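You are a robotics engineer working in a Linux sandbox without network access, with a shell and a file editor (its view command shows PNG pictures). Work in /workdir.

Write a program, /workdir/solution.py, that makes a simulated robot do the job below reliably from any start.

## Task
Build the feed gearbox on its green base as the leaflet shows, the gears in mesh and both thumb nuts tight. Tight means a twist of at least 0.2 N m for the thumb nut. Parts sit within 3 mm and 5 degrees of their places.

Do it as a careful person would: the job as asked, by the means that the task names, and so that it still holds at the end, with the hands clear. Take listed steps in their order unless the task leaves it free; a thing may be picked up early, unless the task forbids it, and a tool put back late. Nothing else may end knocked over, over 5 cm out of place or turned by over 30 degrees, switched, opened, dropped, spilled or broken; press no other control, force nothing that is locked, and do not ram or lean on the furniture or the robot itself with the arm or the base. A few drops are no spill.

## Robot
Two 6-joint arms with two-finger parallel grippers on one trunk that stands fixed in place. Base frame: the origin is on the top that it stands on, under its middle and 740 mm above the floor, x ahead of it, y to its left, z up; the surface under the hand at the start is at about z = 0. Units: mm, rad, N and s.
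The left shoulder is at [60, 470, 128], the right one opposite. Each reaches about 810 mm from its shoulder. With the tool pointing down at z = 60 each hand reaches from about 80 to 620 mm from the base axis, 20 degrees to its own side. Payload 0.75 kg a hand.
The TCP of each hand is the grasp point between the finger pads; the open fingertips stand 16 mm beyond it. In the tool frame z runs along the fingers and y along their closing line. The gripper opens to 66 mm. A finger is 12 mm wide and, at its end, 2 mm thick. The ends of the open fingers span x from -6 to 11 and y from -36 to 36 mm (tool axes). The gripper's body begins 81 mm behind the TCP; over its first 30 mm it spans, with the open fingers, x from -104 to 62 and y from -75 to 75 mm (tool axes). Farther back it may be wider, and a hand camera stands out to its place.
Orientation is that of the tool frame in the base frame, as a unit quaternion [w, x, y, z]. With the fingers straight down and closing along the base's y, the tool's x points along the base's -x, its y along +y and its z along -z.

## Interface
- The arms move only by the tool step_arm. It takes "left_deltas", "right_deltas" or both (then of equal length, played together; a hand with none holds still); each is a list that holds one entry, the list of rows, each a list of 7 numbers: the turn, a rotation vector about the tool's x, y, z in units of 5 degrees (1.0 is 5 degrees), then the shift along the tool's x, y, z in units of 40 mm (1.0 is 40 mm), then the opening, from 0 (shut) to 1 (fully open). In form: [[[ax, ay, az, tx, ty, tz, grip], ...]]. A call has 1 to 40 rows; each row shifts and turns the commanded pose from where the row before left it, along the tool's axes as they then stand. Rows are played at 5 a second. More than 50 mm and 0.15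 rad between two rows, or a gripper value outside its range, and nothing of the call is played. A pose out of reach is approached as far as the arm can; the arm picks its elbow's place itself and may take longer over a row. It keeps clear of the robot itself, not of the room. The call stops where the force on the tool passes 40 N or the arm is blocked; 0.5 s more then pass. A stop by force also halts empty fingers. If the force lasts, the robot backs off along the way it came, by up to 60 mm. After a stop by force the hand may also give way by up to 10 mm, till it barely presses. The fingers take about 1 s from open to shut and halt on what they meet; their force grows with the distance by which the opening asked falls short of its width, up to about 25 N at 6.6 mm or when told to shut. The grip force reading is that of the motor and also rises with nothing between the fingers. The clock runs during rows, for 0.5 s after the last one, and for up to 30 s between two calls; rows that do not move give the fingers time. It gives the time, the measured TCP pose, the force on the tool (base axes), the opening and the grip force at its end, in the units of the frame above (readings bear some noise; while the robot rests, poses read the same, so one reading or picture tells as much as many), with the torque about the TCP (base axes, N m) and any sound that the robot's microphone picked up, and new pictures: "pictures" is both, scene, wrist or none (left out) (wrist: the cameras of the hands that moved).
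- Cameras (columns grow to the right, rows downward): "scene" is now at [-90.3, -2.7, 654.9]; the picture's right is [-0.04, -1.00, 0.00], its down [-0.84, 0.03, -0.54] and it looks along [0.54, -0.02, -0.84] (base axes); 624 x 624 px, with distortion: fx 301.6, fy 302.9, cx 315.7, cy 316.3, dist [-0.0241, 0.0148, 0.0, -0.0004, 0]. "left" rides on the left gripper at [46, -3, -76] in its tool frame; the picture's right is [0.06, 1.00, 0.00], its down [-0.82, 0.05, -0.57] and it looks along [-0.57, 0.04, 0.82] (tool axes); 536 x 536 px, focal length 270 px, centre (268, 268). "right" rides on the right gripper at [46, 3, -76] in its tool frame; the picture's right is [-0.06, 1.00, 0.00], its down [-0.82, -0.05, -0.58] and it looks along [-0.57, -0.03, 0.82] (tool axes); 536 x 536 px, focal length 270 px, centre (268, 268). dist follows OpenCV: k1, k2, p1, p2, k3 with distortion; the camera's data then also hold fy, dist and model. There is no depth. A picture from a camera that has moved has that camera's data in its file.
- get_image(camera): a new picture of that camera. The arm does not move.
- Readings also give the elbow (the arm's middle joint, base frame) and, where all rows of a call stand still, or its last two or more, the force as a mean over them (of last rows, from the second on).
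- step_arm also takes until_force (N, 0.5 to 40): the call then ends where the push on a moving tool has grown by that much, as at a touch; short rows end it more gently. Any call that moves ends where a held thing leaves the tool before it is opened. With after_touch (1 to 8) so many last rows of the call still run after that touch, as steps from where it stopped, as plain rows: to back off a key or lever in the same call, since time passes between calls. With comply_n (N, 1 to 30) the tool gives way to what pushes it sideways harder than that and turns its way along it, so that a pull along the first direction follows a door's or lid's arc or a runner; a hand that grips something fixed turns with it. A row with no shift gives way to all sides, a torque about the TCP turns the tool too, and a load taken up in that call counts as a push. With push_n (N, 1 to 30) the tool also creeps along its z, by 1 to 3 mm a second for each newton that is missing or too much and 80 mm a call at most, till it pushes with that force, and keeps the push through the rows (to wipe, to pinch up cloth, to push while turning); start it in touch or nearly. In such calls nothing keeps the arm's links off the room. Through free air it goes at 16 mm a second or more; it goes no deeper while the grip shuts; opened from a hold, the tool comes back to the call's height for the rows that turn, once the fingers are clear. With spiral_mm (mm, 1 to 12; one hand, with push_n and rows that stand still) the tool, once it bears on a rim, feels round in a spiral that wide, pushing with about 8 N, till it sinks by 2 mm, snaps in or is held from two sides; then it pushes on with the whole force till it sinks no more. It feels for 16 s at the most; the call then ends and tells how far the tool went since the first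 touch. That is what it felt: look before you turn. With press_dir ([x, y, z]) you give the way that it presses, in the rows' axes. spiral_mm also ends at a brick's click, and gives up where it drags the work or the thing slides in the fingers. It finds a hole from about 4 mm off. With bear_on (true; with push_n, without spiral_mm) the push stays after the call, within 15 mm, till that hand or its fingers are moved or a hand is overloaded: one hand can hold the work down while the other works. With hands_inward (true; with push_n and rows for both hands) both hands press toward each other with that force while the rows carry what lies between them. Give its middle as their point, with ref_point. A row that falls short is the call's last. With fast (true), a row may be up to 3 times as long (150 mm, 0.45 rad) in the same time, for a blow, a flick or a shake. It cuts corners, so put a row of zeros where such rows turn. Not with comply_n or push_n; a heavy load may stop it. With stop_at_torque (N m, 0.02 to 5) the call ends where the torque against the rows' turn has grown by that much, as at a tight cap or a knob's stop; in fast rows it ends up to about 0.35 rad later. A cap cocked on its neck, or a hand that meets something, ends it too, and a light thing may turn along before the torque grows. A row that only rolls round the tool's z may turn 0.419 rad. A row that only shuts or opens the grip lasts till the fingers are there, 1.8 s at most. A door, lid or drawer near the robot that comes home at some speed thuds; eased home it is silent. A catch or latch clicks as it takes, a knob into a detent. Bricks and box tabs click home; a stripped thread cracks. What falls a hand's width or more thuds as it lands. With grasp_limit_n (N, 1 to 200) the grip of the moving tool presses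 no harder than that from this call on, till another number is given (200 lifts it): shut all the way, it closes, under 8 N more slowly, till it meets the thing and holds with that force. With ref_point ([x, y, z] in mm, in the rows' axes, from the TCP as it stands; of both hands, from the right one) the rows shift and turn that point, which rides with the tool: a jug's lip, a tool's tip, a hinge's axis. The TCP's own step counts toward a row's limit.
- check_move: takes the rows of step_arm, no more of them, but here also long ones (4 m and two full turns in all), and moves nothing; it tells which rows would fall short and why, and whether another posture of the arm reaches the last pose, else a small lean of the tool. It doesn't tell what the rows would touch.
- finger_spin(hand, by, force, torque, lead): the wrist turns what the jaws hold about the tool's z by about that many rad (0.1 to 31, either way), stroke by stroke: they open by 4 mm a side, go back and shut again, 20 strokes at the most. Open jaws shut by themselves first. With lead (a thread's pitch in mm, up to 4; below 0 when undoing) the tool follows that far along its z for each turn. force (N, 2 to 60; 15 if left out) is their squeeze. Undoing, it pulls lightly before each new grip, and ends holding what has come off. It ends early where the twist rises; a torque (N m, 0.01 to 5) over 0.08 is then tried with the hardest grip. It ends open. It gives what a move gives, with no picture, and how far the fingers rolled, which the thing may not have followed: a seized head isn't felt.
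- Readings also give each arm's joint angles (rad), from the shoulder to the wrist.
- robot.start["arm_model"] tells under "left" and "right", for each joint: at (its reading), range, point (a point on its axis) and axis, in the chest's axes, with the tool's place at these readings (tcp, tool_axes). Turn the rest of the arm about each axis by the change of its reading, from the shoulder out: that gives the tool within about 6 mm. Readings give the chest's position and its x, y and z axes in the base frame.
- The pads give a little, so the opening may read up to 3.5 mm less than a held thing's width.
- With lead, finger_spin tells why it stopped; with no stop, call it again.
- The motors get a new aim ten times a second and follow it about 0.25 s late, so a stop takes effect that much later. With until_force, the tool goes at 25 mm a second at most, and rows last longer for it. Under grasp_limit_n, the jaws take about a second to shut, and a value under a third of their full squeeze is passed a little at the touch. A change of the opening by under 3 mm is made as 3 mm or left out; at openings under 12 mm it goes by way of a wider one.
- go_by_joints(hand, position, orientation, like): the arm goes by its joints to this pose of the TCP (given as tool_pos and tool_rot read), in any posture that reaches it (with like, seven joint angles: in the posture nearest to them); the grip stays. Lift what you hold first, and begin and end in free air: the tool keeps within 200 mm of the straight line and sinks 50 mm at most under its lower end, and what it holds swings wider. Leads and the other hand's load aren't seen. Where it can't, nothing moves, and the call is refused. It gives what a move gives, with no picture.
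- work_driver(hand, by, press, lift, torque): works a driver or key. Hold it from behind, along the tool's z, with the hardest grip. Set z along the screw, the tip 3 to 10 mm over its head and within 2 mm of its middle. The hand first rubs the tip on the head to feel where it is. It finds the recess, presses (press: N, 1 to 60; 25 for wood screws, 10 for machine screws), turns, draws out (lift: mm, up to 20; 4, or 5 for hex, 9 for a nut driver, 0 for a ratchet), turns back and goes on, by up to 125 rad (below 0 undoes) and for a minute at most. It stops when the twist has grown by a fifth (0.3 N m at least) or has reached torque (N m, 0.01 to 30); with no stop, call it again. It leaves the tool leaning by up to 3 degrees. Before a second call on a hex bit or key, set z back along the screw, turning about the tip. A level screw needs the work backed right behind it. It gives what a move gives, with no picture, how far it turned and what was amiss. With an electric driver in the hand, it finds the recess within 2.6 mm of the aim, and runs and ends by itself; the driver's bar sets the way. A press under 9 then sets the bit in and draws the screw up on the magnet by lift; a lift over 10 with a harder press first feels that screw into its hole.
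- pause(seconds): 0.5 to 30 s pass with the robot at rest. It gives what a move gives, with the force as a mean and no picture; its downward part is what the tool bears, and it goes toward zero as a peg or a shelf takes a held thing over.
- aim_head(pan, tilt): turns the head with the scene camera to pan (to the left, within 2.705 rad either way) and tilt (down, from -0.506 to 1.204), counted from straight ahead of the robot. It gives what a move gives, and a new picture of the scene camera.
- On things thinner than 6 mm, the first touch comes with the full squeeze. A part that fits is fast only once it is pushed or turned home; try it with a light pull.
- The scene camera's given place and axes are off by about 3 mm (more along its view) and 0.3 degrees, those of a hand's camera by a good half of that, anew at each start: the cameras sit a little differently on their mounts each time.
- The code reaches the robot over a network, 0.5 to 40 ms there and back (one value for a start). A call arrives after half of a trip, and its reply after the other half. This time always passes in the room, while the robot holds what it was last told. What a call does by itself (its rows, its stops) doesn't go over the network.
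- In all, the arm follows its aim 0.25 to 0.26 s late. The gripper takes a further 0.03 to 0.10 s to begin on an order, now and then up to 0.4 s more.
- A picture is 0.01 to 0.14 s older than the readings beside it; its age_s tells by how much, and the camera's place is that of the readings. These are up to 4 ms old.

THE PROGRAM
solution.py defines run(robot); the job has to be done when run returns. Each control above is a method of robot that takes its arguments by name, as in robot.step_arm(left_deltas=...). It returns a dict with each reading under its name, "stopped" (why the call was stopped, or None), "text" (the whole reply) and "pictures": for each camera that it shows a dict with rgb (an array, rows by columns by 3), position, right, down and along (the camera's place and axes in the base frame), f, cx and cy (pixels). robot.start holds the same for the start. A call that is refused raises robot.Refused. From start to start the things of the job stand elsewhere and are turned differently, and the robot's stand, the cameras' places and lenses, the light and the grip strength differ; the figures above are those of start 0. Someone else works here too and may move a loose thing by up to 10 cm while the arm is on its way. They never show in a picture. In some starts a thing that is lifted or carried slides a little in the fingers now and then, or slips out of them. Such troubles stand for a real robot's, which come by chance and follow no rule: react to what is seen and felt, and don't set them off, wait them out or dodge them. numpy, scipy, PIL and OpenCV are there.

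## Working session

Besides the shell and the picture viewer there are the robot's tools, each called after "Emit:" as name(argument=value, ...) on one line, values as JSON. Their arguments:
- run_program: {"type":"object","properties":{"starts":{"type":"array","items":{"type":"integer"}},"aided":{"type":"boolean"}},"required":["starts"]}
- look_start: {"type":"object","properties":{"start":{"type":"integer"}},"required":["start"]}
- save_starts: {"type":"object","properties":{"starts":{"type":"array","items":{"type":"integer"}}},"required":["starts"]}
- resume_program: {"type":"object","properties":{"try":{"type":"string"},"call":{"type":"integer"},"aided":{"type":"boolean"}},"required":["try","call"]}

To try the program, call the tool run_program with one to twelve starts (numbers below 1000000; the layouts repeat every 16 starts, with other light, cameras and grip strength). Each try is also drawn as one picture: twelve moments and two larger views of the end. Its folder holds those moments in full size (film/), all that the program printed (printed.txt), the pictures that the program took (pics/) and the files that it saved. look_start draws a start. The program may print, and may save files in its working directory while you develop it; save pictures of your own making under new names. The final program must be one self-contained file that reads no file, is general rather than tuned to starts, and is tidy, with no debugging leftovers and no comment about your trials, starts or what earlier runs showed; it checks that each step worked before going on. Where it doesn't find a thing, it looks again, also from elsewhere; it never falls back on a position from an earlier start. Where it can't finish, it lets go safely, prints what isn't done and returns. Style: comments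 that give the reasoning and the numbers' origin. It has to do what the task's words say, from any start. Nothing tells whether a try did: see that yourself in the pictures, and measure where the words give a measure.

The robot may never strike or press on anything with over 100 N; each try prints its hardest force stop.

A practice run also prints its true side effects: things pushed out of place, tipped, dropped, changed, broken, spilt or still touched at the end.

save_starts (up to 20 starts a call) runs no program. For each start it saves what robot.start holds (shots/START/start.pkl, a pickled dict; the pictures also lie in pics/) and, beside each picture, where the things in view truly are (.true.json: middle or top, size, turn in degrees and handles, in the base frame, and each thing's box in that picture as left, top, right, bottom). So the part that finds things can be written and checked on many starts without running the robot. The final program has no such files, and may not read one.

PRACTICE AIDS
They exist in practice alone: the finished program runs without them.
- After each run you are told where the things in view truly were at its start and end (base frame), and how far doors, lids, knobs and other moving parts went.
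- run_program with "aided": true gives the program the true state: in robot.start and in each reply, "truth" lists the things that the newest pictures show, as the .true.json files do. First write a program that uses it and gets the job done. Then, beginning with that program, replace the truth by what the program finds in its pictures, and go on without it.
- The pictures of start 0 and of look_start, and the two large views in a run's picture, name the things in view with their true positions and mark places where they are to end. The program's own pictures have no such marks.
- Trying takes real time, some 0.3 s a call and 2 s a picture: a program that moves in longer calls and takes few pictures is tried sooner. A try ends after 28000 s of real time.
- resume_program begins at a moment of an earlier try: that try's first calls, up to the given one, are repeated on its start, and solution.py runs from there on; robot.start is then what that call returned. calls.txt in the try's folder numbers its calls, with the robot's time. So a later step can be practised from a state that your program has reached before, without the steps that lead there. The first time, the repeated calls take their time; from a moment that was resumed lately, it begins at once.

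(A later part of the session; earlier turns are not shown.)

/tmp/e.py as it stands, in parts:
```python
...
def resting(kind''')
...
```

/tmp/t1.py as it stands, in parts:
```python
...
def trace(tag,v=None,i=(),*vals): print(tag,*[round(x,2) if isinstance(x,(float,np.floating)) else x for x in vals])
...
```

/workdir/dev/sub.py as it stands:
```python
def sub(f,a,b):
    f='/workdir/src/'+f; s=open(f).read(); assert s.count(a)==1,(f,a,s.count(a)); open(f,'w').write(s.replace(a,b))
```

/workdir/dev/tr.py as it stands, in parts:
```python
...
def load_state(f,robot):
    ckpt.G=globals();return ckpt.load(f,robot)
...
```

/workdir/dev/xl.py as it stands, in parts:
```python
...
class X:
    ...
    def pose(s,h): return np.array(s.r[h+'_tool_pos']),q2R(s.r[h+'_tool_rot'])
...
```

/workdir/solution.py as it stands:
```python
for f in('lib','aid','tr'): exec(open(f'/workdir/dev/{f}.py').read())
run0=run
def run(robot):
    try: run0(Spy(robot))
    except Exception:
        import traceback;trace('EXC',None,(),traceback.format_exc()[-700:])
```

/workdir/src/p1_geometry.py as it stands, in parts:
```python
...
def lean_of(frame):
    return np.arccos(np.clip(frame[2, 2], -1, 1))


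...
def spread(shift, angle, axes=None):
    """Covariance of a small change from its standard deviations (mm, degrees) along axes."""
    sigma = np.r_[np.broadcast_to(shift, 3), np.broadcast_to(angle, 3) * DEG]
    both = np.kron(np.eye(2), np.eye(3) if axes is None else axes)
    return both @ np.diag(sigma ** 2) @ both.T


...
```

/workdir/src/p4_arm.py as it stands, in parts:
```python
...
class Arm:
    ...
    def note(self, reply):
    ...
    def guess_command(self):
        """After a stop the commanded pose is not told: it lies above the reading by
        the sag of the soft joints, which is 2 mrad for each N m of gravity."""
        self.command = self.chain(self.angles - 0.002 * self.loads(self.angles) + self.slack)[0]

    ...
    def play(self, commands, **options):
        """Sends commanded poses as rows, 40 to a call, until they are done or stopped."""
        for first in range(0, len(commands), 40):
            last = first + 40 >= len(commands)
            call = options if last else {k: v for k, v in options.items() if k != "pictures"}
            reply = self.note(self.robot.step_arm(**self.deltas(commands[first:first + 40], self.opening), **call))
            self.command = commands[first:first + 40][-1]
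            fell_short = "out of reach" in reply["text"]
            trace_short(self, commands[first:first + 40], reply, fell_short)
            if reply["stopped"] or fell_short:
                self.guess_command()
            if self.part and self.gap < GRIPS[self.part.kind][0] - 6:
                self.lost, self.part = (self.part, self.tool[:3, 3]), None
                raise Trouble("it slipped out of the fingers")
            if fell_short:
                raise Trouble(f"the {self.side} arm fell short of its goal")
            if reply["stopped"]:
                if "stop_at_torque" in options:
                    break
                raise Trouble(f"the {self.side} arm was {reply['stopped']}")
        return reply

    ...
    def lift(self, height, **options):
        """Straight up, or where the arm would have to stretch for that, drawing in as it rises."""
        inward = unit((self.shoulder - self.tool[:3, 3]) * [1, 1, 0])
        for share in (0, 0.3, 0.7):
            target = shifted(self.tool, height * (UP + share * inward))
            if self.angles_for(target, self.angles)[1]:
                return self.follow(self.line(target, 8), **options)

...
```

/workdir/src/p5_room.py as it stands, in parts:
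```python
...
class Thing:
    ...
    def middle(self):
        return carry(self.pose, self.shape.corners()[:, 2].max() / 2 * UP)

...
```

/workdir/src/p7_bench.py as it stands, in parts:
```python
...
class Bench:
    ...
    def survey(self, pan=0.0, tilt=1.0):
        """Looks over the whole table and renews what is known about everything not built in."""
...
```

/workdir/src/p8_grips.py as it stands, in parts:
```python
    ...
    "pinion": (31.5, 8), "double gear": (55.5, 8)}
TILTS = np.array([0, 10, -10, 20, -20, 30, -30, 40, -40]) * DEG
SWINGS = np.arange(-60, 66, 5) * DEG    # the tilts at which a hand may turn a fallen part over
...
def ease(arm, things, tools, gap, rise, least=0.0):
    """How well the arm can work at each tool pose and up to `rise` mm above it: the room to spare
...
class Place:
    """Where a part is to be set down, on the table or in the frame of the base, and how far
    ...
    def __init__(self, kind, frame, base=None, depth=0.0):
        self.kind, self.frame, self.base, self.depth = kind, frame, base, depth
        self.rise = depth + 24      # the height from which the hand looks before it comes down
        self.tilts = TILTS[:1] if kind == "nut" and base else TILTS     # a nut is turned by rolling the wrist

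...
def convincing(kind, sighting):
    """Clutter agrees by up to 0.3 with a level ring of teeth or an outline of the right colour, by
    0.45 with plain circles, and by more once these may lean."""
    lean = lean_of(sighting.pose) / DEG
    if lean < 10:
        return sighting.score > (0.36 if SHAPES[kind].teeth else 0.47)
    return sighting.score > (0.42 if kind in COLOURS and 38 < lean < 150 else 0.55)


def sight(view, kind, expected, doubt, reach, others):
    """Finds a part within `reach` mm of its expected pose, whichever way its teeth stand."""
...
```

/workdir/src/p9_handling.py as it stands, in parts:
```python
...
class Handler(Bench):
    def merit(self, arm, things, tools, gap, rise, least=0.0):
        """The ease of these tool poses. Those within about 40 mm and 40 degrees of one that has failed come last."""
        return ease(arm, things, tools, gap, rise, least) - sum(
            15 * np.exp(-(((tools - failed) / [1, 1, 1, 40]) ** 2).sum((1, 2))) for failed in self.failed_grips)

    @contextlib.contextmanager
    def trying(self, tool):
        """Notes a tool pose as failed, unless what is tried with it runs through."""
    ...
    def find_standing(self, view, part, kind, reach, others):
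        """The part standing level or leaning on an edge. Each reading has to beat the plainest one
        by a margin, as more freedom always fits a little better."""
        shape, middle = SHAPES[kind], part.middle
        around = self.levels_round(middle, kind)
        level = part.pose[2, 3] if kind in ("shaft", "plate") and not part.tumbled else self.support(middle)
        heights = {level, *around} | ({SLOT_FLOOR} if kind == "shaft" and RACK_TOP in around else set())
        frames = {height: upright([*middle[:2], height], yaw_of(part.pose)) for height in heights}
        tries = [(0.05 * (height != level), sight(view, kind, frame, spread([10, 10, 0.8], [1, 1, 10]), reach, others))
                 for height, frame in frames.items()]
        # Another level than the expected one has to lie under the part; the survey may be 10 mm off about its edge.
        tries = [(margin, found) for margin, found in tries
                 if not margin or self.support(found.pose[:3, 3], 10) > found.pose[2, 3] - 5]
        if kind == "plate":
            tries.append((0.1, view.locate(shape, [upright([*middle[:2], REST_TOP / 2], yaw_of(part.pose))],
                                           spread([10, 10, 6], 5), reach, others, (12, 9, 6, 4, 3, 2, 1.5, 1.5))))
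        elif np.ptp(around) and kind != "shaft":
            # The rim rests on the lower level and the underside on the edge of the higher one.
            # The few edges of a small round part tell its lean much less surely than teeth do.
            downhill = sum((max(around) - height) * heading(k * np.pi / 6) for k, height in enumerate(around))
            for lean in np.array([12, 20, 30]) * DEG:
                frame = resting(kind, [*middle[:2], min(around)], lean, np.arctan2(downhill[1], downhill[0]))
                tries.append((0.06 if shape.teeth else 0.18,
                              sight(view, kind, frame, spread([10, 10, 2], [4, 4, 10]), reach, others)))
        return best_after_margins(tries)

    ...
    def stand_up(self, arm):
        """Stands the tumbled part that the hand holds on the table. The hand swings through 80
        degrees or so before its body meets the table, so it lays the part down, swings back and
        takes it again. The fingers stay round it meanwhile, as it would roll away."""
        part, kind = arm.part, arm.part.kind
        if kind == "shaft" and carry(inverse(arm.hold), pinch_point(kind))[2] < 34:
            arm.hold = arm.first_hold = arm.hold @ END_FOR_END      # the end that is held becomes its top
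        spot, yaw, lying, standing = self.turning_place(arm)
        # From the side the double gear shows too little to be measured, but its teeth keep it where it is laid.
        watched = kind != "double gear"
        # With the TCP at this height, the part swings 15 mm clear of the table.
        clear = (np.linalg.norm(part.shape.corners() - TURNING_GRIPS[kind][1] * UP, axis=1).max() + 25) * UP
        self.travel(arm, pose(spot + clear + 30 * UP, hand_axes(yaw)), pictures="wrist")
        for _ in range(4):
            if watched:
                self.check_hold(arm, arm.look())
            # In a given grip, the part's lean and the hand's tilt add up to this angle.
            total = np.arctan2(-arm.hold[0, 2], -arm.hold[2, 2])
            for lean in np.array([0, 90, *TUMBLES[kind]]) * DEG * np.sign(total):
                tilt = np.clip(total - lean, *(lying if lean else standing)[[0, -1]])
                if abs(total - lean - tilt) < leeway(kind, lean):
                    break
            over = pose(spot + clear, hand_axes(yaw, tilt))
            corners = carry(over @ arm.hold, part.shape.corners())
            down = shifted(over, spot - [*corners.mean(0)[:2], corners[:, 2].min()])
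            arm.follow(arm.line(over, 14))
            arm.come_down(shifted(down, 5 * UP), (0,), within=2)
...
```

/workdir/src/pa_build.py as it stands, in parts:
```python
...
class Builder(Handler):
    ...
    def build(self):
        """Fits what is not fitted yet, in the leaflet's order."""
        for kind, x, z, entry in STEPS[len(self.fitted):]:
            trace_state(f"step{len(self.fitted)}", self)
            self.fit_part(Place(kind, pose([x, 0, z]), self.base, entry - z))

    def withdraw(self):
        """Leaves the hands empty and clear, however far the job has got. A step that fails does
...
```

```bash
cd /workdir; grep -a -v " ways " runs/048_start1016/trace.txt | sed -n '115,140p' | cut -c1-190; grep -a "hunt" runs/048_start1016/trace.txt | awk '{for(i=1;i<=NF;i++) if($i ~ /\]$/){s=$(i+1);break}; if (s>0.35) print}' | cut -c1-150; grep -a SHORT runs/048_start1016/trace.txt | cut -c1-300
```

```text
116 c150 survey [('double gear', [385, -207])]
117 c151 examine output gear double gear 0.35 280 output gear 0.67 196 [ 392.01 -211.53   -0.81] 0.31 
118 c152 examine output gear output gear 0.69 196 [ 391.95 -211.4    -1.17] 0.27 
119 c159 closed 55.20 [ 0.07  0.87 -0.45]
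120 c160 hold output gear 0.70 0.70  [-0.04 -0.04  0.46 -0.06 -0.22  0.1 ] 55.20 
121 c161 SHORT right [263. 269. 275. 280. 285. 289. 294. 294.] [ 1.19  0.37  1.38  0.05  1.34 -0.  ] [1.19 0.38 1.38 0.05 1.36 0.01] [226. -32. 133.] clock: 392.5
122 c161 TROUBLE it slipped out of the fingers
123 c165 suspects [[391, -211, -1], [290, -54, 0], [292, -90, 0], [387, -191, 0], [223, -33, 22]]
124 c166 register 0.84 237 [ 0.45  0.58  0.23 -0.2   0.14 -0.23]
125 c166 released 0.05 156 [-0.09  0.01  0.09] 
126 c169 hunt output gear [ 391.97 -211.37    4.83] 0.05 196 [ 390.29 -198.21    6.07] 0.09 
127 c169 hunt output gear [ 387.54 -191.42    6.  ] 0.05 152 [ 396.9  -148.98    6.27] 0.12 
128 c170 hunt output gear [290.83 -54.4    6.  ] 0.52 147 [283.97 -72.78  18.67] 34.56 
129 c170 hunt output gear [292.84 -90.67   6.  ] 0.35 152 [286.7  -72.18  14.04] 23.57 
130 c170 hunt output gear [223.59 -33.06  28.  ] -0.01 69 [209.9    8.37  28.18] 0.15 
131 c175 hunt output gear [230. -50.  28.] 0.03 100 [218.29 -25.94  28.17] 0.07 
132 c175 hunt output gear [230.   0.  28.] 0.78 116 [226.56   0.45  28.97] 0.71 
133 c175 hunt output gear [180. -50.   6.] 0.11 160 [190.94 -30.56  27.98] 0.05 
134 c175 hunt output gear [180.   0.   6.] 0.15 176 [191.02  27.49  20.25] 28.91 
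135 c175 hunt output gear [280. -50.   6.] 0.52 160 [284.64 -72.75  20.41] 33.69 
136 c175 hunt output gear [280.   0.   6.] 0.13 141 [309.89 -13.33  21.38] 33.89 
137 c175 hunt output gear [ 230. -100.   28.] 0.08 155 [ 247.06 -101.78   27.96] 0.06 
138 c175 hunt output gear [ 180. -100.    6.] 0.08 186 [ 193.48 -101.13   27.95] 0.12 
139 c175 hunt output gear [230.  50.  28.] 0.06 107 [258.61  36.67  28.11] 0.28 
140 c175 hunt output gear [180.  50.   6.] 0.16 162 [191.07  27.67  20.23] 30.62 
141 c175 hunt output gear [330. -50.   6.] -0.08 59 [346.7  -18.78   6.19] 0.14 
128 c170 hunt output gear [290.83 -54.4    6.  ] 0.52 147 [283.97 -72.78  18.67] 34.56 
132 c175 hunt output gear [230.   0.  28.] 0.78 116 [226.56   0.45  28.97] 0.71 
135 c175 hunt output gear [280. -50.   6.] 0.52 160 [284.64 -72.75  20.41] 33.69 
144 c175 hunt output gear [230. 100.  28.] 0.93 40 [250.56 102.45  21.78] 44.51 
338 c257 hunt output gear [230.   0.  28.] 0.85 146 [225.98   0.68  28.87] 0.47 
341 c257 hunt output gear [280. -50.   6.] 0.40 149 [284.98 -72.74  19.02] 33.51 
356 c261 hunt output gear [ 280. -100.    6.] 0.55 158 [284.41 -72.56  19.1 ] 30.56 
441 c285 hunt output gear [ 80. 250.  26.] 0.62 42 [ 78.35 267.81  17.31] 43.01 
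121 c161 SHORT right [263. 269. 275. 280. 285. 289. 294. 294.] [ 1.19  0.37  1.38  0.05  1.34 -0.  ] [1.19 0.38 1.38 0.05 1.36 0.01] [226. -32. 133.] clock: 392.5
```

View /workdir/runs/048_start1016/film.png

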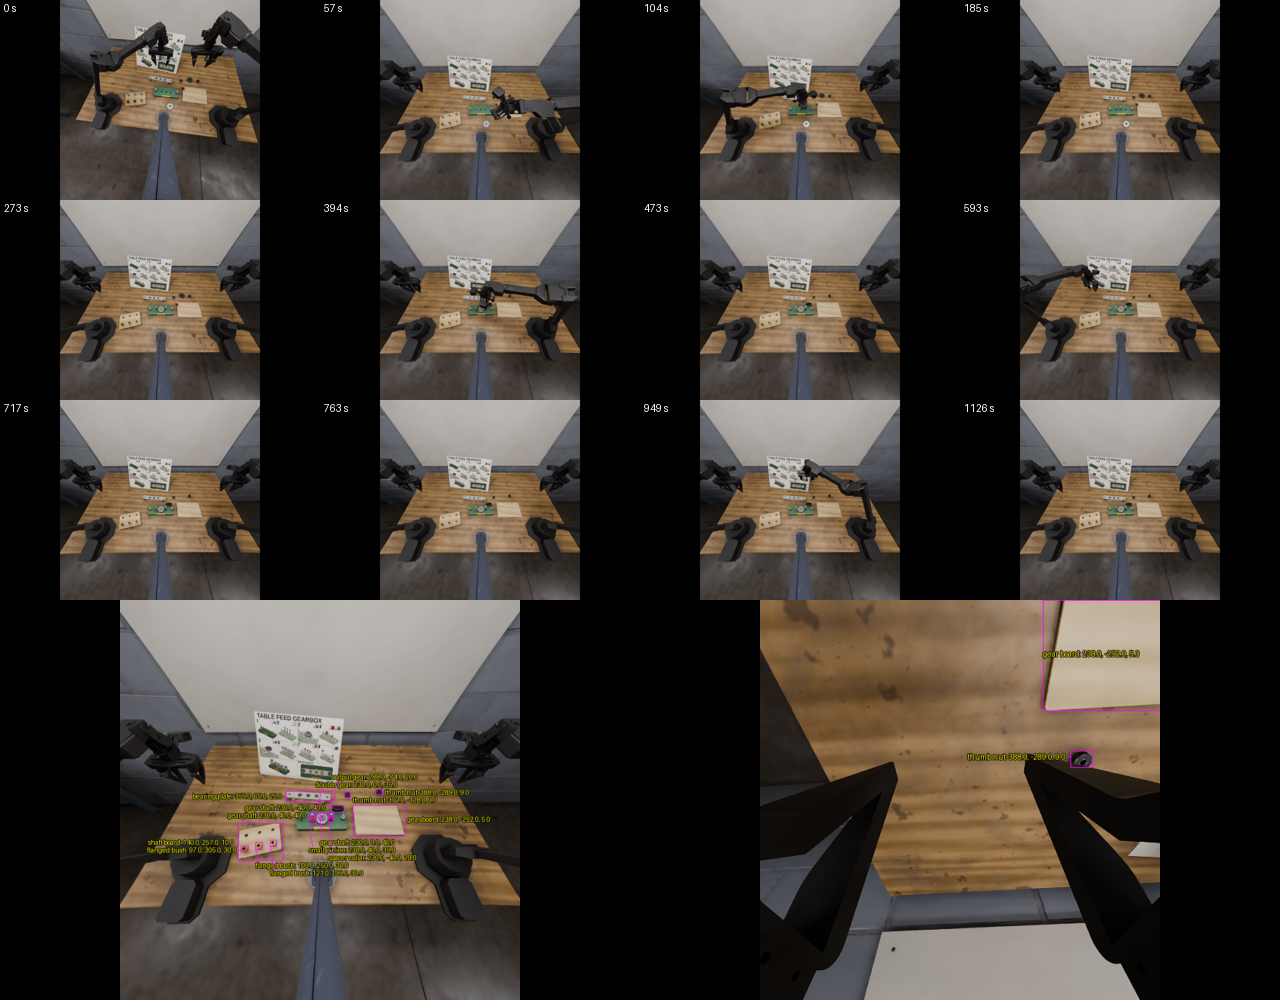

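```bash
cd /workdir; cat /tmp/v1.py; python3 /tmp/v1.py 048_start1016:128 048_start1016:129 048_start1016:135 048_start1016:341 048_start1016:356 048_start1016:118; python3 - <<'EOF'
import re,glob,numpy as np
rows=[]
for f in sorted(glob.glob('/workdir/runs/04[3-8]*/trace.txt')):
    for l in open(f,errors='ignore'):
        m=re.match(r'(\d+) c\d+ hunt (double gear|output gear|pinion) \[.*?\] (-?[\d.]+) (\d+) \[(.*?)\] ([\d.]+)',l)
        if m and float(m.group(3))>.3 and float(m.group(6))>10: rows.append((float(m.group(3)),int(m.group(4)),float(m.group(6)),m.group(2),f.split('/')[-2],m.group(1),m.group(5)))
for r in sorted(rows,reverse=True):
    if r[1]>70 and r[2]<45: print(r)
EOF
```

```text
for f in('lib','aid','tr'): exec(open(f'/workdir/dev/{f}.py').read())
ims=[]
for a in sys.argv[1:]:
    d,n=a.split(':');v,p=loadtr(f'/workdir/runs/{d}/tr/{int(n):03d}.pkl');k,F=p['items'][0]
    c=Thing(k,F).middle;ims.append(label(draw(v,[(SHAPES[k],F)],c,65,4),a))
sheet(ims,3)
(0.88, 218, 35.43, 'double gear', '043_start1007', '1225', '  70.4  -297.63   30.68')
(0.81, 280, 27.08, 'double gear', '043_start1007', '1367', '392.17 -25.07  23.77')
(0.78, 280, 15.2, 'double gear', '046_start6', '060', ' 172.39 -266.45   19.36')
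(0.78, 280, 15.2, 'double gear', '046_start6', '054', ' 172.39 -266.45   19.35')
(0.77, 280, 16.14, 'double gear', '047_start6', '058', ' 173.43 -268.2    19.8 ')
(0.77, 280, 16.14, 'double gear', '047_start6', '052', ' 173.43 -268.2    19.81')
(0.76, 280, 16.19, 'double gear', '047_start6', '056', ' 173.39 -268.27   20.12')
(0.66, 223, 29.63, 'double gear', '043_start1007', '1368', '381.7  -70.21  29.53')
(0.65, 217, 43.12, 'double gear', '043_start1007', '1629', '302.87 279.28  25.19')
(0.64, 200, 44.59, 'double gear', '043_start1007', '1362', '258.8   24.37  30.25')
(0.56, 242, 39.75, 'double gear', '043_start1007', '775', '  86.46 -175.09   23.26')
(0.55, 158, 30.56, 'output gear', '048_start1016', '356', '284.41 -72.56  19.1 ')
(0.53, 280, 36.34, 'double gear', '043_start1007', '923', '365.06  45.36  30.71')
(0.52, 160, 33.69, 'output gear', '048_start1016', '135', '284.64 -72.75  20.41')
(0.52, 147, 34.56, 'output gear', '048_start1016', '128', '283.97 -72.78  18.67')
(0.5, 132, 29.45, 'double gear', '046_start5', '108', '464.06 -88.79  27.85')
(0.4, 149, 33.51, 'output gear', '048_start1016', '341', '284.98 -72.74  19.02')
(0.4, 110, 32.84, 'double gear', '046_start5', '110', '450.43  76.33  27.11')
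(0.35, 152, 23.57, 'output gear', '048_start1016', '129', '286.7  -72.18  14.04')
(0.35, 88, 10.99, 'double gear', '043_start1007', '1260', '245.41  39.61  16.83')
(0.34, 229, 33.91, 'double gear', '043_start1007', '700', '271.79  53.6   28.19')
(0.33, 169, 31.11, 'double gear', '046_start5', '478', ' 233.12 -113.88   25.65')
(0.33, 105, 32.42, 'double gear', '046_start5', '106', '472.75  25.28  28.97')
(0.32, 152, 28.6, 'double gear', '043_start1007', '1400', '242.96  39.31  22.19')
(0.32, 125, 17.81, 'double gear', '043_start1007', '1580', '238.01  39.4   18.52')
(0.32, 124, 21.43, 'double gear', '043_start1007', '1351', '238.55  37.22  19.52')
(0.32, 124, 17.14, 'double gear', '043_start1007', '1639', '238.88  39.56  18.  ')
(0.32, 124, 17.0, 'double gear', '043_start1007', '1236', '237.99  38.63  18.38')
(0.32, 124, 15.28, 'double gear', '043_start1007', '1376', '239.38  39.77  18.21')
(0.31, 131, 15.52, 'double gear', '043_start1007', '1113', '239.2   40.55  18.52')
```

View /tmp/m.png

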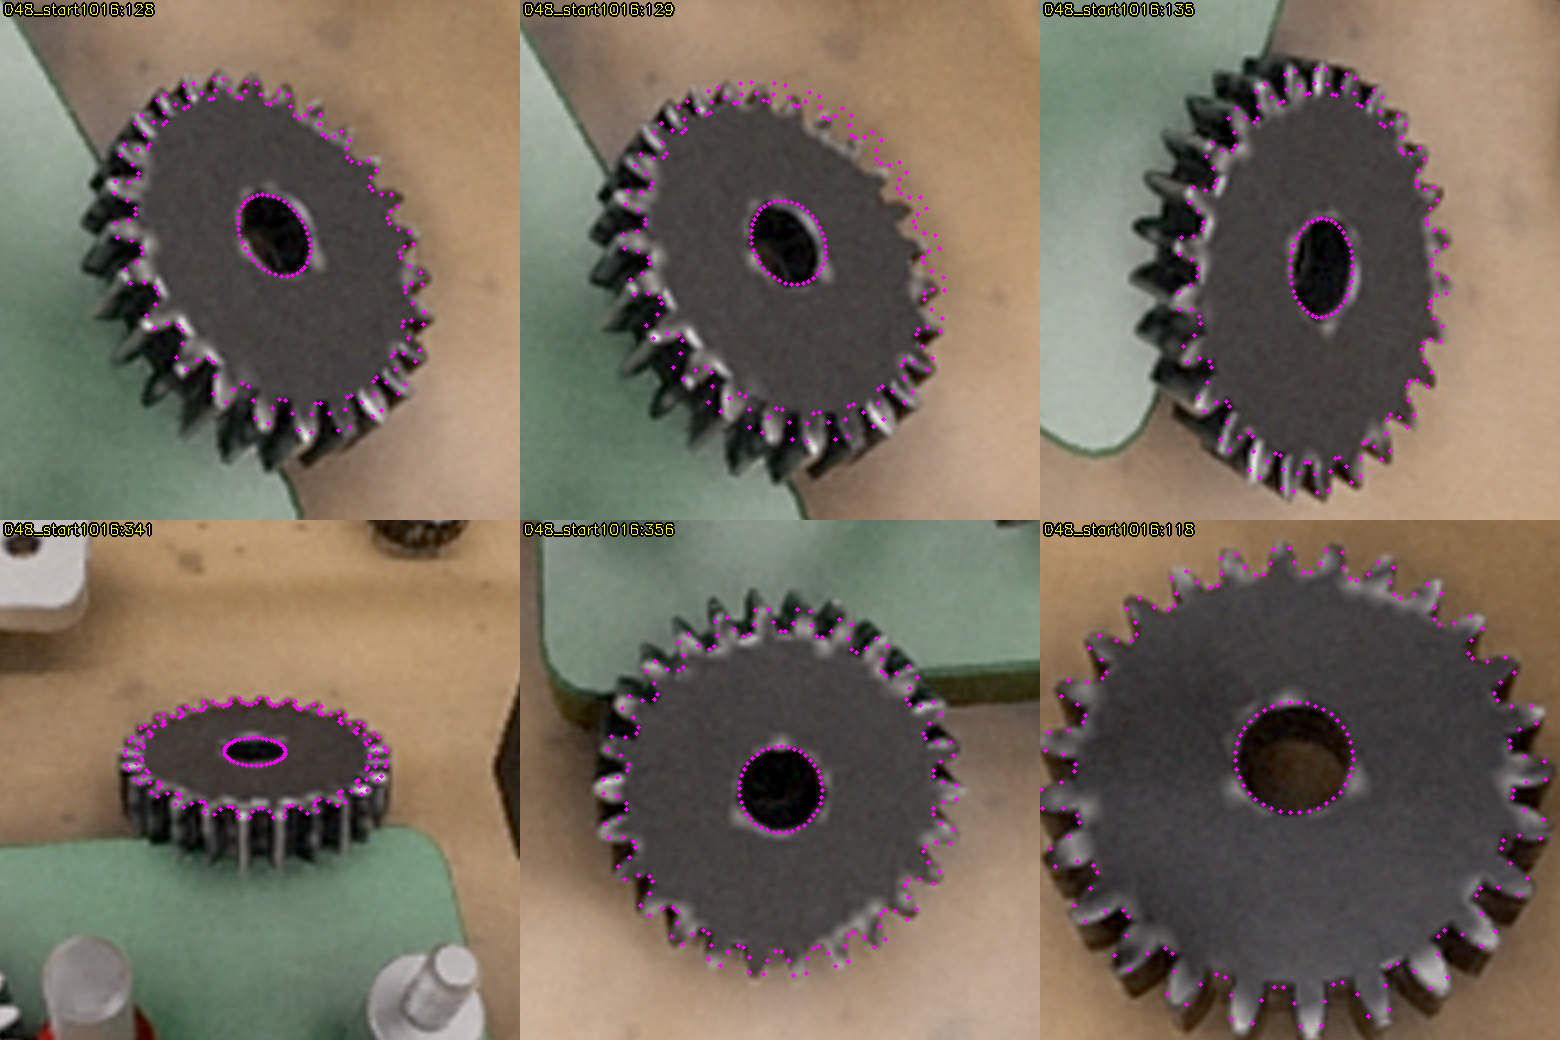

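```bash
cd /workdir; cat > /tmp/e1.py <<'EOF'
exec(open('/workdir/dev/sub.py').read())
sub('p8_grips.py','''    """Clutter agrees by up to 0.3 with a level ring of teeth or an outline of the right colour, by
    0.45 with plain circles, and by more once these may lean."""
    lean = lean_of(sighting.pose) / DEG
    if lean < 10:
        return sighting.score > (0.36 if SHAPES[kind].teeth else 0.47)
''','''    """Clutter agrees by up to 0.3 with a level ring of teeth or an outline of the right colour, by
    0.45 with plain circles, and by 0.1 more once these may lean."""
    lean = lean_of(sighting.pose) / DEG
    if lean < 10:
        return sighting.score > (0.36 if SHAPES[kind].teeth else 0.47)
    if "gear" in kind:
        return sighting.score > 0.42 and sighting.count > 100
''')
sub('p9_handling.py','''            for lean in np.array([12, 20, 30]) * DEG:
                frame = resting(kind, [*middle[:2], min(around)], lean, np.arctan2(downhill[1], downhill[0]))
                tries.append((0.06 if shape.teeth else 0.18,
                              sight(view, kind, frame, spread([10, 10, 2], [4, 4, 10]), reach, others)))
''','''            frames = [resting(kind, [*middle[:2], min(around)], lean * DEG, np.arctan2(downhill[1], downhill[0]))
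                      for lean in (12, 20, 30) + (40, 52) * ("gear" in kind)]
            tries += [(0.06 if shape.teeth else 0.18, sight(view, kind, frame, spread([10, 10, 2], [4, 4, 10]), reach, others))
                      for frame in frames + [part.pose] * int(10 < lean_of(part.pose) / DEG < 60)]
''')
sub('p9_handling.py','[0, 90, *TUMBLES[kind]]','[0, 90, *TUMBLES.get(kind, ())]')
sub('p9_handling.py','''        # From the side the double gear shows too little to be measured, but its teeth keep it where it is laid.
        watched = kind != "double gear"''','''        # From the side a large wheel shows too little to be measured, but its teeth keep it where it is laid.
        watched = "gear" not in kind''')
sub('p9_handling.py','''        """The ease of these tool poses. Those within about 40 mm and 40 degrees of one that has failed come last."""
        return ease(arm, things, tools, gap, rise, least) - sum(
            15 * np.exp(-(((tools - failed) / [1, 1, 1, 40]) ** 2).sum((1, 2))) for failed in self.failed_grips)
''','''        """The ease of these tool poses. Those within about 40 mm and 40 degrees of one that has
        failed come last, and one that has failed three times is ruled out."""
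        failed = np.reshape(self.failed_grips, (-1, 1, 4, 4))
        likeness = np.exp(-(((tools - failed) / [1, 1, 1, 40]) ** 2).sum((2, 3)))
        return np.where((likeness > 0.98).sum(0) < 3, ease(arm, things, tools, gap, rise, least) - 15 * likeness.sum(0), -np.inf)
''')
sub('p4_arm.py','''            if fell_short:
                raise''','''            # Near its foot, the robot may only cut off the 10 mm by which the command leads the hand.
            if fell_short and np.linalg.norm(reply[self.side + "_tool_pos"] - commands[-1][:3, 3]) > 10:
                raise''')
sub('p8_grips.py','''TILTS = np.array([0, 10, -10, 20, -20, 30, -30, 40, -40]) * DEG''','''TILTS = np.array([0, 10, -10, 20, -20, 30, -30, 40, -40, 50]) * DEG''')
sub('p8_grips.py','''        self.tilts = TILTS[:1] if kind == "nut" and base else TILTS     # a nut is turned by rolling the wrist''','''        # A nut is turned by rolling the wrist. The steepest tilt only serves to fetch a part from near the arm's foot.
        self.tilts = TILTS[:1 if kind == "nut" else -1] if base else TILTS''')
EOF
python3 /tmp/e1.py; grep -n "TILTS" src/*.py | cut -c1-170; ls runs/048_start1022/ck | sort -n | sed -n 12,18p; ls runs/048_start1016/ck; dev/mkres.sh 048_start1016 161_trouble 0 7
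```

```text
src/p8_grips.py:14:TILTS = np.array([0, 10, -10, 20, -20, 30, -30, 40, -40, 50]) * DEG
src/p8_grips.py:91:        self.tilts = TILTS[:1 if kind == "nut" else -1] if base else TILTS
src/p9_handling.py:35:            tools = np.vstack([level_grips(part.kind, frame, yaws, TILTS) for frame in ends])
src/p9_handling.py:253:        axes = np.array([hand_axes(yaw, tilt) for yaw in np.arange(12) * np.pi / 6 for tilt in TILTS[:7]])
019_step0.pkl
```

Emit:
resume_program(try="048_start1016", call=161, aided=true)

```text
start 1016: the program crashed; ended at 392 s after 0 calls; force stops 0; side effects: none; picture: runs/049_start1016/film.png
truly, at the start (base frame, mm): gear shaft middle [160.0, 317.0, 38.0], turned -78.0 degrees; flanged bush middle [97.0, 304.0, 30.0], turned -78.0 degrees; gear shaft middle [172.0, 263.0, 38.0], turned -78.0 degrees; flanged bush middle [109.0, 249.0, 30.0], turned -78.0 degrees; gear shaft middle [184.0, 208.0, 38.0], turned -78.0 degrees; flanged bush middle [121.0, 194.0, 30.0], turned -78.0 degrees; small pinion middle [26.0, -252.0, 13.0], turned -87.0 degrees; double gear middle [107.0, -42.0, 13.0], turned 5.0 degrees; spacer collar middle [286.0, -149.0, 17.0], turned -118.0 degrees; output gear middle [396.0, -212.0, 6.0], turned -129.0 degrees; bearing plate middle [355.0, 65.0, 25.0], turned -96.0 degrees; thumb nut middle [372.0, -128.0, 9.0], turned 41.0 degrees; thumb nut middle [388.0, -289.0, 9.0], turned 99.0 degrees; plate rest middle [355.0, 65.0, 10.0], turned -96.0 degrees; gearbox base middle [230.0, 0.0, 35.0], turned -90.0 degrees; leaflet middle [580.0, 115.0, 133.0], turned -99.0 degrees
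truly, at the end (base frame, mm): gear shaft middle [230.0, -40.0, 40.0], turned -120.0 degrees; flanged bush middle [97.0, 305.0, 30.0], turned -77.0 degrees; gear shaft middle [230.0, 40.0, 40.0], turned -88.0 degrees; flanged bush middle [109.0, 250.0, 30.0], turned -77.0 degrees; gear shaft middle [230.0, 0.0, 40.0], turned -88.0 degrees; flanged bush middle [121.0, 195.0, 30.0], turned -77.0 degrees; small pinion middle [230.0, 40.0, 35.0], turned -108.0 degrees; double gear middle [230.0, 0.0, 35.0], turned -38.0 degrees; spacer collar middle [230.0, -40.0, 29.0], turned -102.0 degrees; output gear middle [288.0, -74.0, 20.0], turned -100.0 degrees; bearing plate middle [355.0, 65.0, 25.0], turned -96.0 degrees; thumb nut middle [372.0, -128.0, 9.0], turned 41.0 degrees; thumb nut middle [388.0, -289.0, 9.0], turned 99.0 degrees; gearbox base middle [230.0, 0.0, 35.0], turned -90.0 degrees; plate rest middle [355.0, 65.0, 10.0], turned -96.0 degrees; gear board middle [238.0, -252.0, 5.0], turned -91.0 degrees
Traceback (most recent call last):
  File "solution.py", line 4, in run
    robot=Spy(robot);b,*rest=load_state(CK,robot);CALLS[0]=int(os.path.basename(CK)[:3])
                             ~~~~~~~~~~^^^^^^^^^^
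  File "<string>", line 29, in load_state
  File "/workdir/dev/ckpt.py", line 20, in load
    u=pickle.Unpickler(open(f,'rb'));u.persistent_load=lambda k:robot if k=='robot' else G['SHAPES'][k];return u.load()
                       ~~~~^^^^^^^^
FileNotFoundError: [Errno 2] No such file or directory: '/workdir/runs/048_start1016/ck/161_trouble.pkl'
```

```bash
cd /workdir; du -sh runs/048_start1016 runs/048_start1022 runs; ls runs/048_start1016/tr | wc -l; ls runs/048_start1012/ck | wc -l; df -h /workdir | tail -1
cat > dev/res2.py <<'EOF'
# resume from the calibration checkpoint, with NFIT parts taken as fitted
exec(open('/workdir/dev/drop.py').read().split('def run(')[0])
def run(robot):
    robot=Spy(robot);b,*rest=load_state(CK,robot);b.__class__=Builder
    for a in b.arms:
        a.note(robot.start);a.slack=np.zeros(6);a.guess_command();a.answers={};a.opening=FULL_GAP
    for kind,x,z,entry in STEPS[:NFIT]:
        place=Place(kind,pose([x,0,z]),b.base,entry-z);t=Thing(kind,place.pose);t.place=place;b.fitted.append(t)
    b.slots=[s for s in b.slots if sum(t.kind==s[0] for t in b.fitted)<3]
    if NFIT>7: b.large.pop('plate')
    try:
        for a in b.arms: a.lift(30)
        if LOST:
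            b.survey();b.fallen[STEPS[NFIT][0]]=np.array(LOST,float)
        del STEPS[UPTO:];b.build();trace("DONE");b.withdraw()
    except Exception:
        import traceback;trace('EXC',None,(),traceback.format_exc()[-700:])
EOF
(echo "CK='/workdir/runs/048_start1016/ck/019_step0.pkl';NFIT=6;UPTO=7;LOST=[224,-32,0]"; cat dev/res2.py) > solution.py
```

```text
504M	runs/048_start1016
198M	runs/048_start1022
23G	runs
962
3
/dev/vda        252G   25G   57G  31% /
```

Emit:
resume_program(try="048_start1016", call=161, aided=true)

```text
start 1016: the program ran to its end; ended at 453 s after 23 calls; force stops 0; side effects: none; picture: runs/050_start1016/film.png
truly, at the start (base frame, mm): gear shaft middle [160.0, 317.0, 38.0], turned -78.0 degrees; flanged bush middle [97.0, 304.0, 30.0], turned -78.0 degrees; gear shaft middle [172.0, 263.0, 38.0], turned -78.0 degrees; flanged bush middle [109.0, 249.0, 30.0], turned -78.0 degrees; gear shaft middle [184.0, 208.0, 38.0], turned -78.0 degrees; flanged bush middle [121.0, 194.0, 30.0], turned -78.0 degrees; small pinion middle [26.0, -252.0, 13.0], turned -87.0 degrees; double gear middle [107.0, -42.0, 13.0], turned 5.0 degrees; spacer collar middle [286.0, -149.0, 17.0], turned -118.0 degrees; output gear middle [396.0, -212.0, 6.0], turned -129.0 degrees; bearing plate middle [355.0, 65.0, 25.0], turned -96.0 degrees; thumb nut middle [372.0, -128.0, 9.0], turned 41.0 degrees; thumb nut middle [388.0, -289.0, 9.0], turned 99.0 degrees; plate rest middle [355.0, 65.0, 10.0], turned -96.0 degrees; gearbox base middle [230.0, 0.0, 35.0], turned -90.0 degrees; leaflet middle [580.0, 115.0, 133.0], turned -99.0 degrees
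truly, at the end (base frame, mm): gear shaft middle [230.0, -40.0, 40.0], turned -120.0 degrees; flanged bush middle [97.0, 305.0, 30.0], turned -77.0 degrees; gear shaft middle [230.0, 40.0, 40.0], turned -88.0 degrees; flanged bush middle [109.0, 250.0, 30.0], turned -77.0 degrees; gear shaft middle [230.0, 0.0, 40.0], turned -88.0 degrees; flanged bush middle [121.0, 195.0, 30.0], turned -77.0 degrees; small pinion middle [230.0, 40.0, 35.0], turned -108.0 degrees; double gear middle [230.0, 0.0, 35.0], turned -38.0 degrees; output gear middle [230.0, -40.0, 42.0], turned -49.0 degrees; bearing plate middle [355.0, 65.0, 25.0], turned -96.0 degrees; thumb nut middle [372.0, -128.0, 9.0], turned 41.0 degrees; thumb nut middle [388.0, -289.0, 9.0], turned 99.0 degrees; gear board middle [238.0, -252.0, 5.0], turned -91.0 degrees; shaft board middle [140.0, 257.0, 10.0], turned -77.0 degrees
```

```bash
cd /workdir; ls; ls dev src; wc -l src/*.py; ls runs | tail -20; df -h /workdir | tail -1
```

```text
dev
final.py
pics
runs
shots
solution.py
src
start0
dev:
__pycache__
aid.py
build.py
ckpt.py
drop.py
dry.py
ev.py
fake.py
final_a.py
final_b.py
full.py
lib.py
mkres.sh
mktruth.py
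mont.py
nutlab.py
res.py
res2.py
s1.py
src_a
src_b
sub.py
sumry.sh
tr.py
truth.pkl
xl.py

src:
p1_geometry.py
p2_vision.py
p3_parts.py
p4_arm.py
p5_room.py
p6_survey.py
p7_bench.py
p8_grips.py
p9_handling.py
pa_build.py
   265 src/p1_geometry.py
   204 src/p2_vision.py
   107 src/p3_parts.py
   352 src/p4_arm.py
   102 src/p5_room.py
   129 src/p6_survey.py
   214 src/p7_bench.py
   134 src/p8_grips.py
   454 src/p9_handling.py
   463 src/pa_build.py
  2424 total
046_start7
046_start8
047_start10
047_start13
047_start5
047_start6
048_start1012
048_start1013
048_start1014
048_start1015
048_start1016
048_start1017
048_start1018
048_start1019
048_start1020
048_start1021
048_start1022
048_start1023
049_start1016
050_start1016
/dev/vda        252G   25G   57G  31% /
```

```bash
cd /workdir; cat dev/res2.py; echo ------; cat dev/drop.py; echo ------; cat dev/full.py; echo -----; cat dev/build.py; diff -r dev/src_b src
```

```text
# resume from the calibration checkpoint, with NFIT parts taken as fitted
exec(open('/workdir/dev/drop.py').read().split('def run(')[0])
def run(robot):
    robot=Spy(robot);b,*rest=load_state(CK,robot);b.__class__=Builder
    for a in b.arms:
        a.note(robot.start);a.slack=np.zeros(6);a.guess_command();a.answers={};a.opening=FULL_GAP
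    for kind,x,z,entry in STEPS[:NFIT]:
        place=Place(kind,pose([x,0,z]),b.base,entry-z);t=Thing(kind,place.pose);t.place=place;b.fitted.append(t)
    b.slots=[s for s in b.slots if sum(t.kind==s[0] for t in b.fitted)<3]
    if NFIT>7: b.large.pop('plate')
    try:
        for a in b.arms: a.lift(30)
        if LOST:
            b.survey();b.fallen[STEPS[NFIT][0]]=np.array(LOST,float)
        del STEPS[UPTO:];b.build();trace("DONE");b.withdraw()
    except Exception:
        import traceback;trace('EXC',None,(),traceback.format_exc()[-700:])
------
for f in('lib','aid','tr'): exec(open(f'/workdir/dev/{f}.py').read())
CHANCE=0.85
class Dropper(Builder):
    def bring(self,arm,place,yaws):
        if place.base and not getattr(place,'tested',False):
            place.tested=True
            if self.rng.random()<CHANCE and place.kind not in SKIP:
                yaw=self.best_yaw(arm,place,yaws)
                tool=shifted(place.pose@upright([0,0,0],yaw)@inverse(arm.hold),place.rise*UP)
                path=route(arm,self.things(),arm.angles_for(tool)[0])
                d=np.linalg.norm(arm.true_tool(path)[:,:3,3]-arm.tool[:3,3],axis=1)
                k=int((d<self.rng.uniform(10,90)).sum())
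                if k: arm.follow(path[:k],rest=0)
                if TILT: 
                    T=arm.tool;arm.follow(arm.line(pose(T[:3,3]+10*UP,T[:3,:3]@turn([0,self.rng.choice([-1,1])*self.rng.uniform(10,30)*DEG,0]))))
                trace('DROP',None,(),place.kind,arm.tool[:3,3])
                part=arm.part;arm.part=None;arm.grip(open_gap(place.kind,3));arm.part=part;arm.grip(0)
        return super().bring(arm,place,yaws)
SKIP=('double gear','output gear','plate','shaft');TILT=True
def run(robot):
    robot=Spy(robot);b=Dropper(robot);b.rng=np.random.default_rng(int(abs(robot.start['left_tool_pos'][0])*10))
    try: b.prepare();b.build();trace("DONE");b.withdraw()
    except Exception:
        import traceback;trace('EXC',None,(),traceback.format_exc()[-700:])
------
for f in('lib','aid','tr'): exec(open(f'/workdir/dev/{f}.py').read())
run0=run
def run(robot):
    try: run0(Spy(robot))
    except Exception:
        import traceback;trace('EXC',None,(),traceback.format_exc()[-700:])
-----
"""Concatenates src/p*.py without the development traces."""
import glob,re,sys,ast
text=''.join(open(f).read() for f in sorted(glob.glob('/workdir/src/p*.py')))
tree=ast.parse(text);lines=text.split('\n');drop=set()
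for n in ast.walk(tree):
    if isinstance(n,ast.Expr) and isinstance(n.value,ast.Call) and getattr(n.value.func,'id','').startswith('trace'):
        drop|=set(range(n.lineno-1,n.end_lineno))
out='\n'.join(l for k,l in enumerate(lines) if k not in drop and not l.endswith('# trace'))
ast.parse(out);assert 'trace' not in out and 'truly(' not in out
open(sys.argv[1] if len(sys.argv)>1 else '/workdir/final.py','w').write(out)
print(len(out.split('\n')),'lines; longest',max(map(len,out.split('\n'))))
diff -r dev/src_b/p4_arm.py src/p4_arm.py
249c249,250
<             if fell_short:
---
>             # Near its foot, the robot may only cut off the 10 mm by which the command leads the hand.
>             if fell_short and np.linalg.norm(reply[self.side + "_tool_pos"] - commands[-1][:3, 3]) > 10:
diff -r dev/src_b/p8_grips.py src/p8_grips.py
14c14
< TILTS = np.array([0, 10, -10, 20, -20, 30, -30, 40, -40]) * DEG
---
> TILTS = np.array([0, 10, -10, 20, -20, 30, -30, 40, -40, 50]) * DEG
90c90,91
<         self.tilts = TILTS[:1] if kind == "nut" and base else TILTS     # a nut is turned by rolling the wrist
---
>         # A nut is turned by rolling the wrist. The steepest tilt only serves to fetch a part from near the arm's foot.
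>         self.tilts = TILTS[:1 if kind == "nut" else -1] if base else TILTS
113c114
<     0.45 with plain circles, and by more once these may lean."""
---
>     0.45 with plain circles, and by 0.1 more once these may lean."""
116a118,119
>     if "gear" in kind:
>         return sighting.score > 0.42 and sighting.count > 100
diff -r dev/src_b/p9_handling.py src/p9_handling.py
15,17c15,19
<         """The ease of these tool poses. Those within about 40 mm and 40 degrees of one that has failed come last."""
<         return ease(arm, things, tools, gap, rise, least) - sum(
<             15 * np.exp(-(((tools - failed) / [1, 1, 1, 40]) ** 2).sum((1, 2))) for failed in self.failed_grips)
---
>         """The ease of these tool poses. Those within about 40 mm and 40 degrees of one that has
>         failed come last, and one that has failed three times is ruled out."""
>         failed = np.reshape(self.failed_grips, (-1, 1, 4, 4))
>         likeness = np.exp(-(((tools - failed) / [1, 1, 1, 40]) ** 2).sum((2, 3)))
>         return np.where((likeness > 0.98).sum(0) < 3, ease(arm, things, tools, gap, rise, least) - 15 * likeness.sum(0), -np.inf)
122,125c124,127
<             for lean in np.array([12, 20, 30]) * DEG:
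<                 frame = resting(kind, [*middle[:2], min(around)], lean, np.arctan2(downhill[1], downhill[0]))
<                 tries.append((0.06 if shape.teeth else 0.18,
<                               sight(view, kind, frame, spread([10, 10, 2], [4, 4, 10]), reach, others)))
---
>             frames = [resting(kind, [*middle[:2], min(around)], lean * DEG, np.arctan2(downhill[1], downhill[0]))
>                       for lean in (12, 20, 30) + (40, 52) * ("gear" in kind)]
>             tries += [(0.06 if shape.teeth else 0.18, sight(view, kind, frame, spread([10, 10, 2], [4, 4, 10]), reach, others))
>                       for frame in frames + [part.pose] * int(10 < lean_of(part.pose) / DEG < 60)]
410,411c412,413
<         # From the side the double gear shows too little to be measured, but its teeth keep it where it is laid.
<         watched = kind != "double gear"
---
>         # From the side a large wheel shows too little to be measured, but its teeth keep it where it is laid.
>         watched = "gear" not in kind
420c422
<             for lean in np.array([0, 90, *TUMBLES[kind]]) * DEG * np.sign(total):
---
>             for lean in np.array([0, 90, *TUMBLES.get(kind, ())]) * DEG * np.sign(total):
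```

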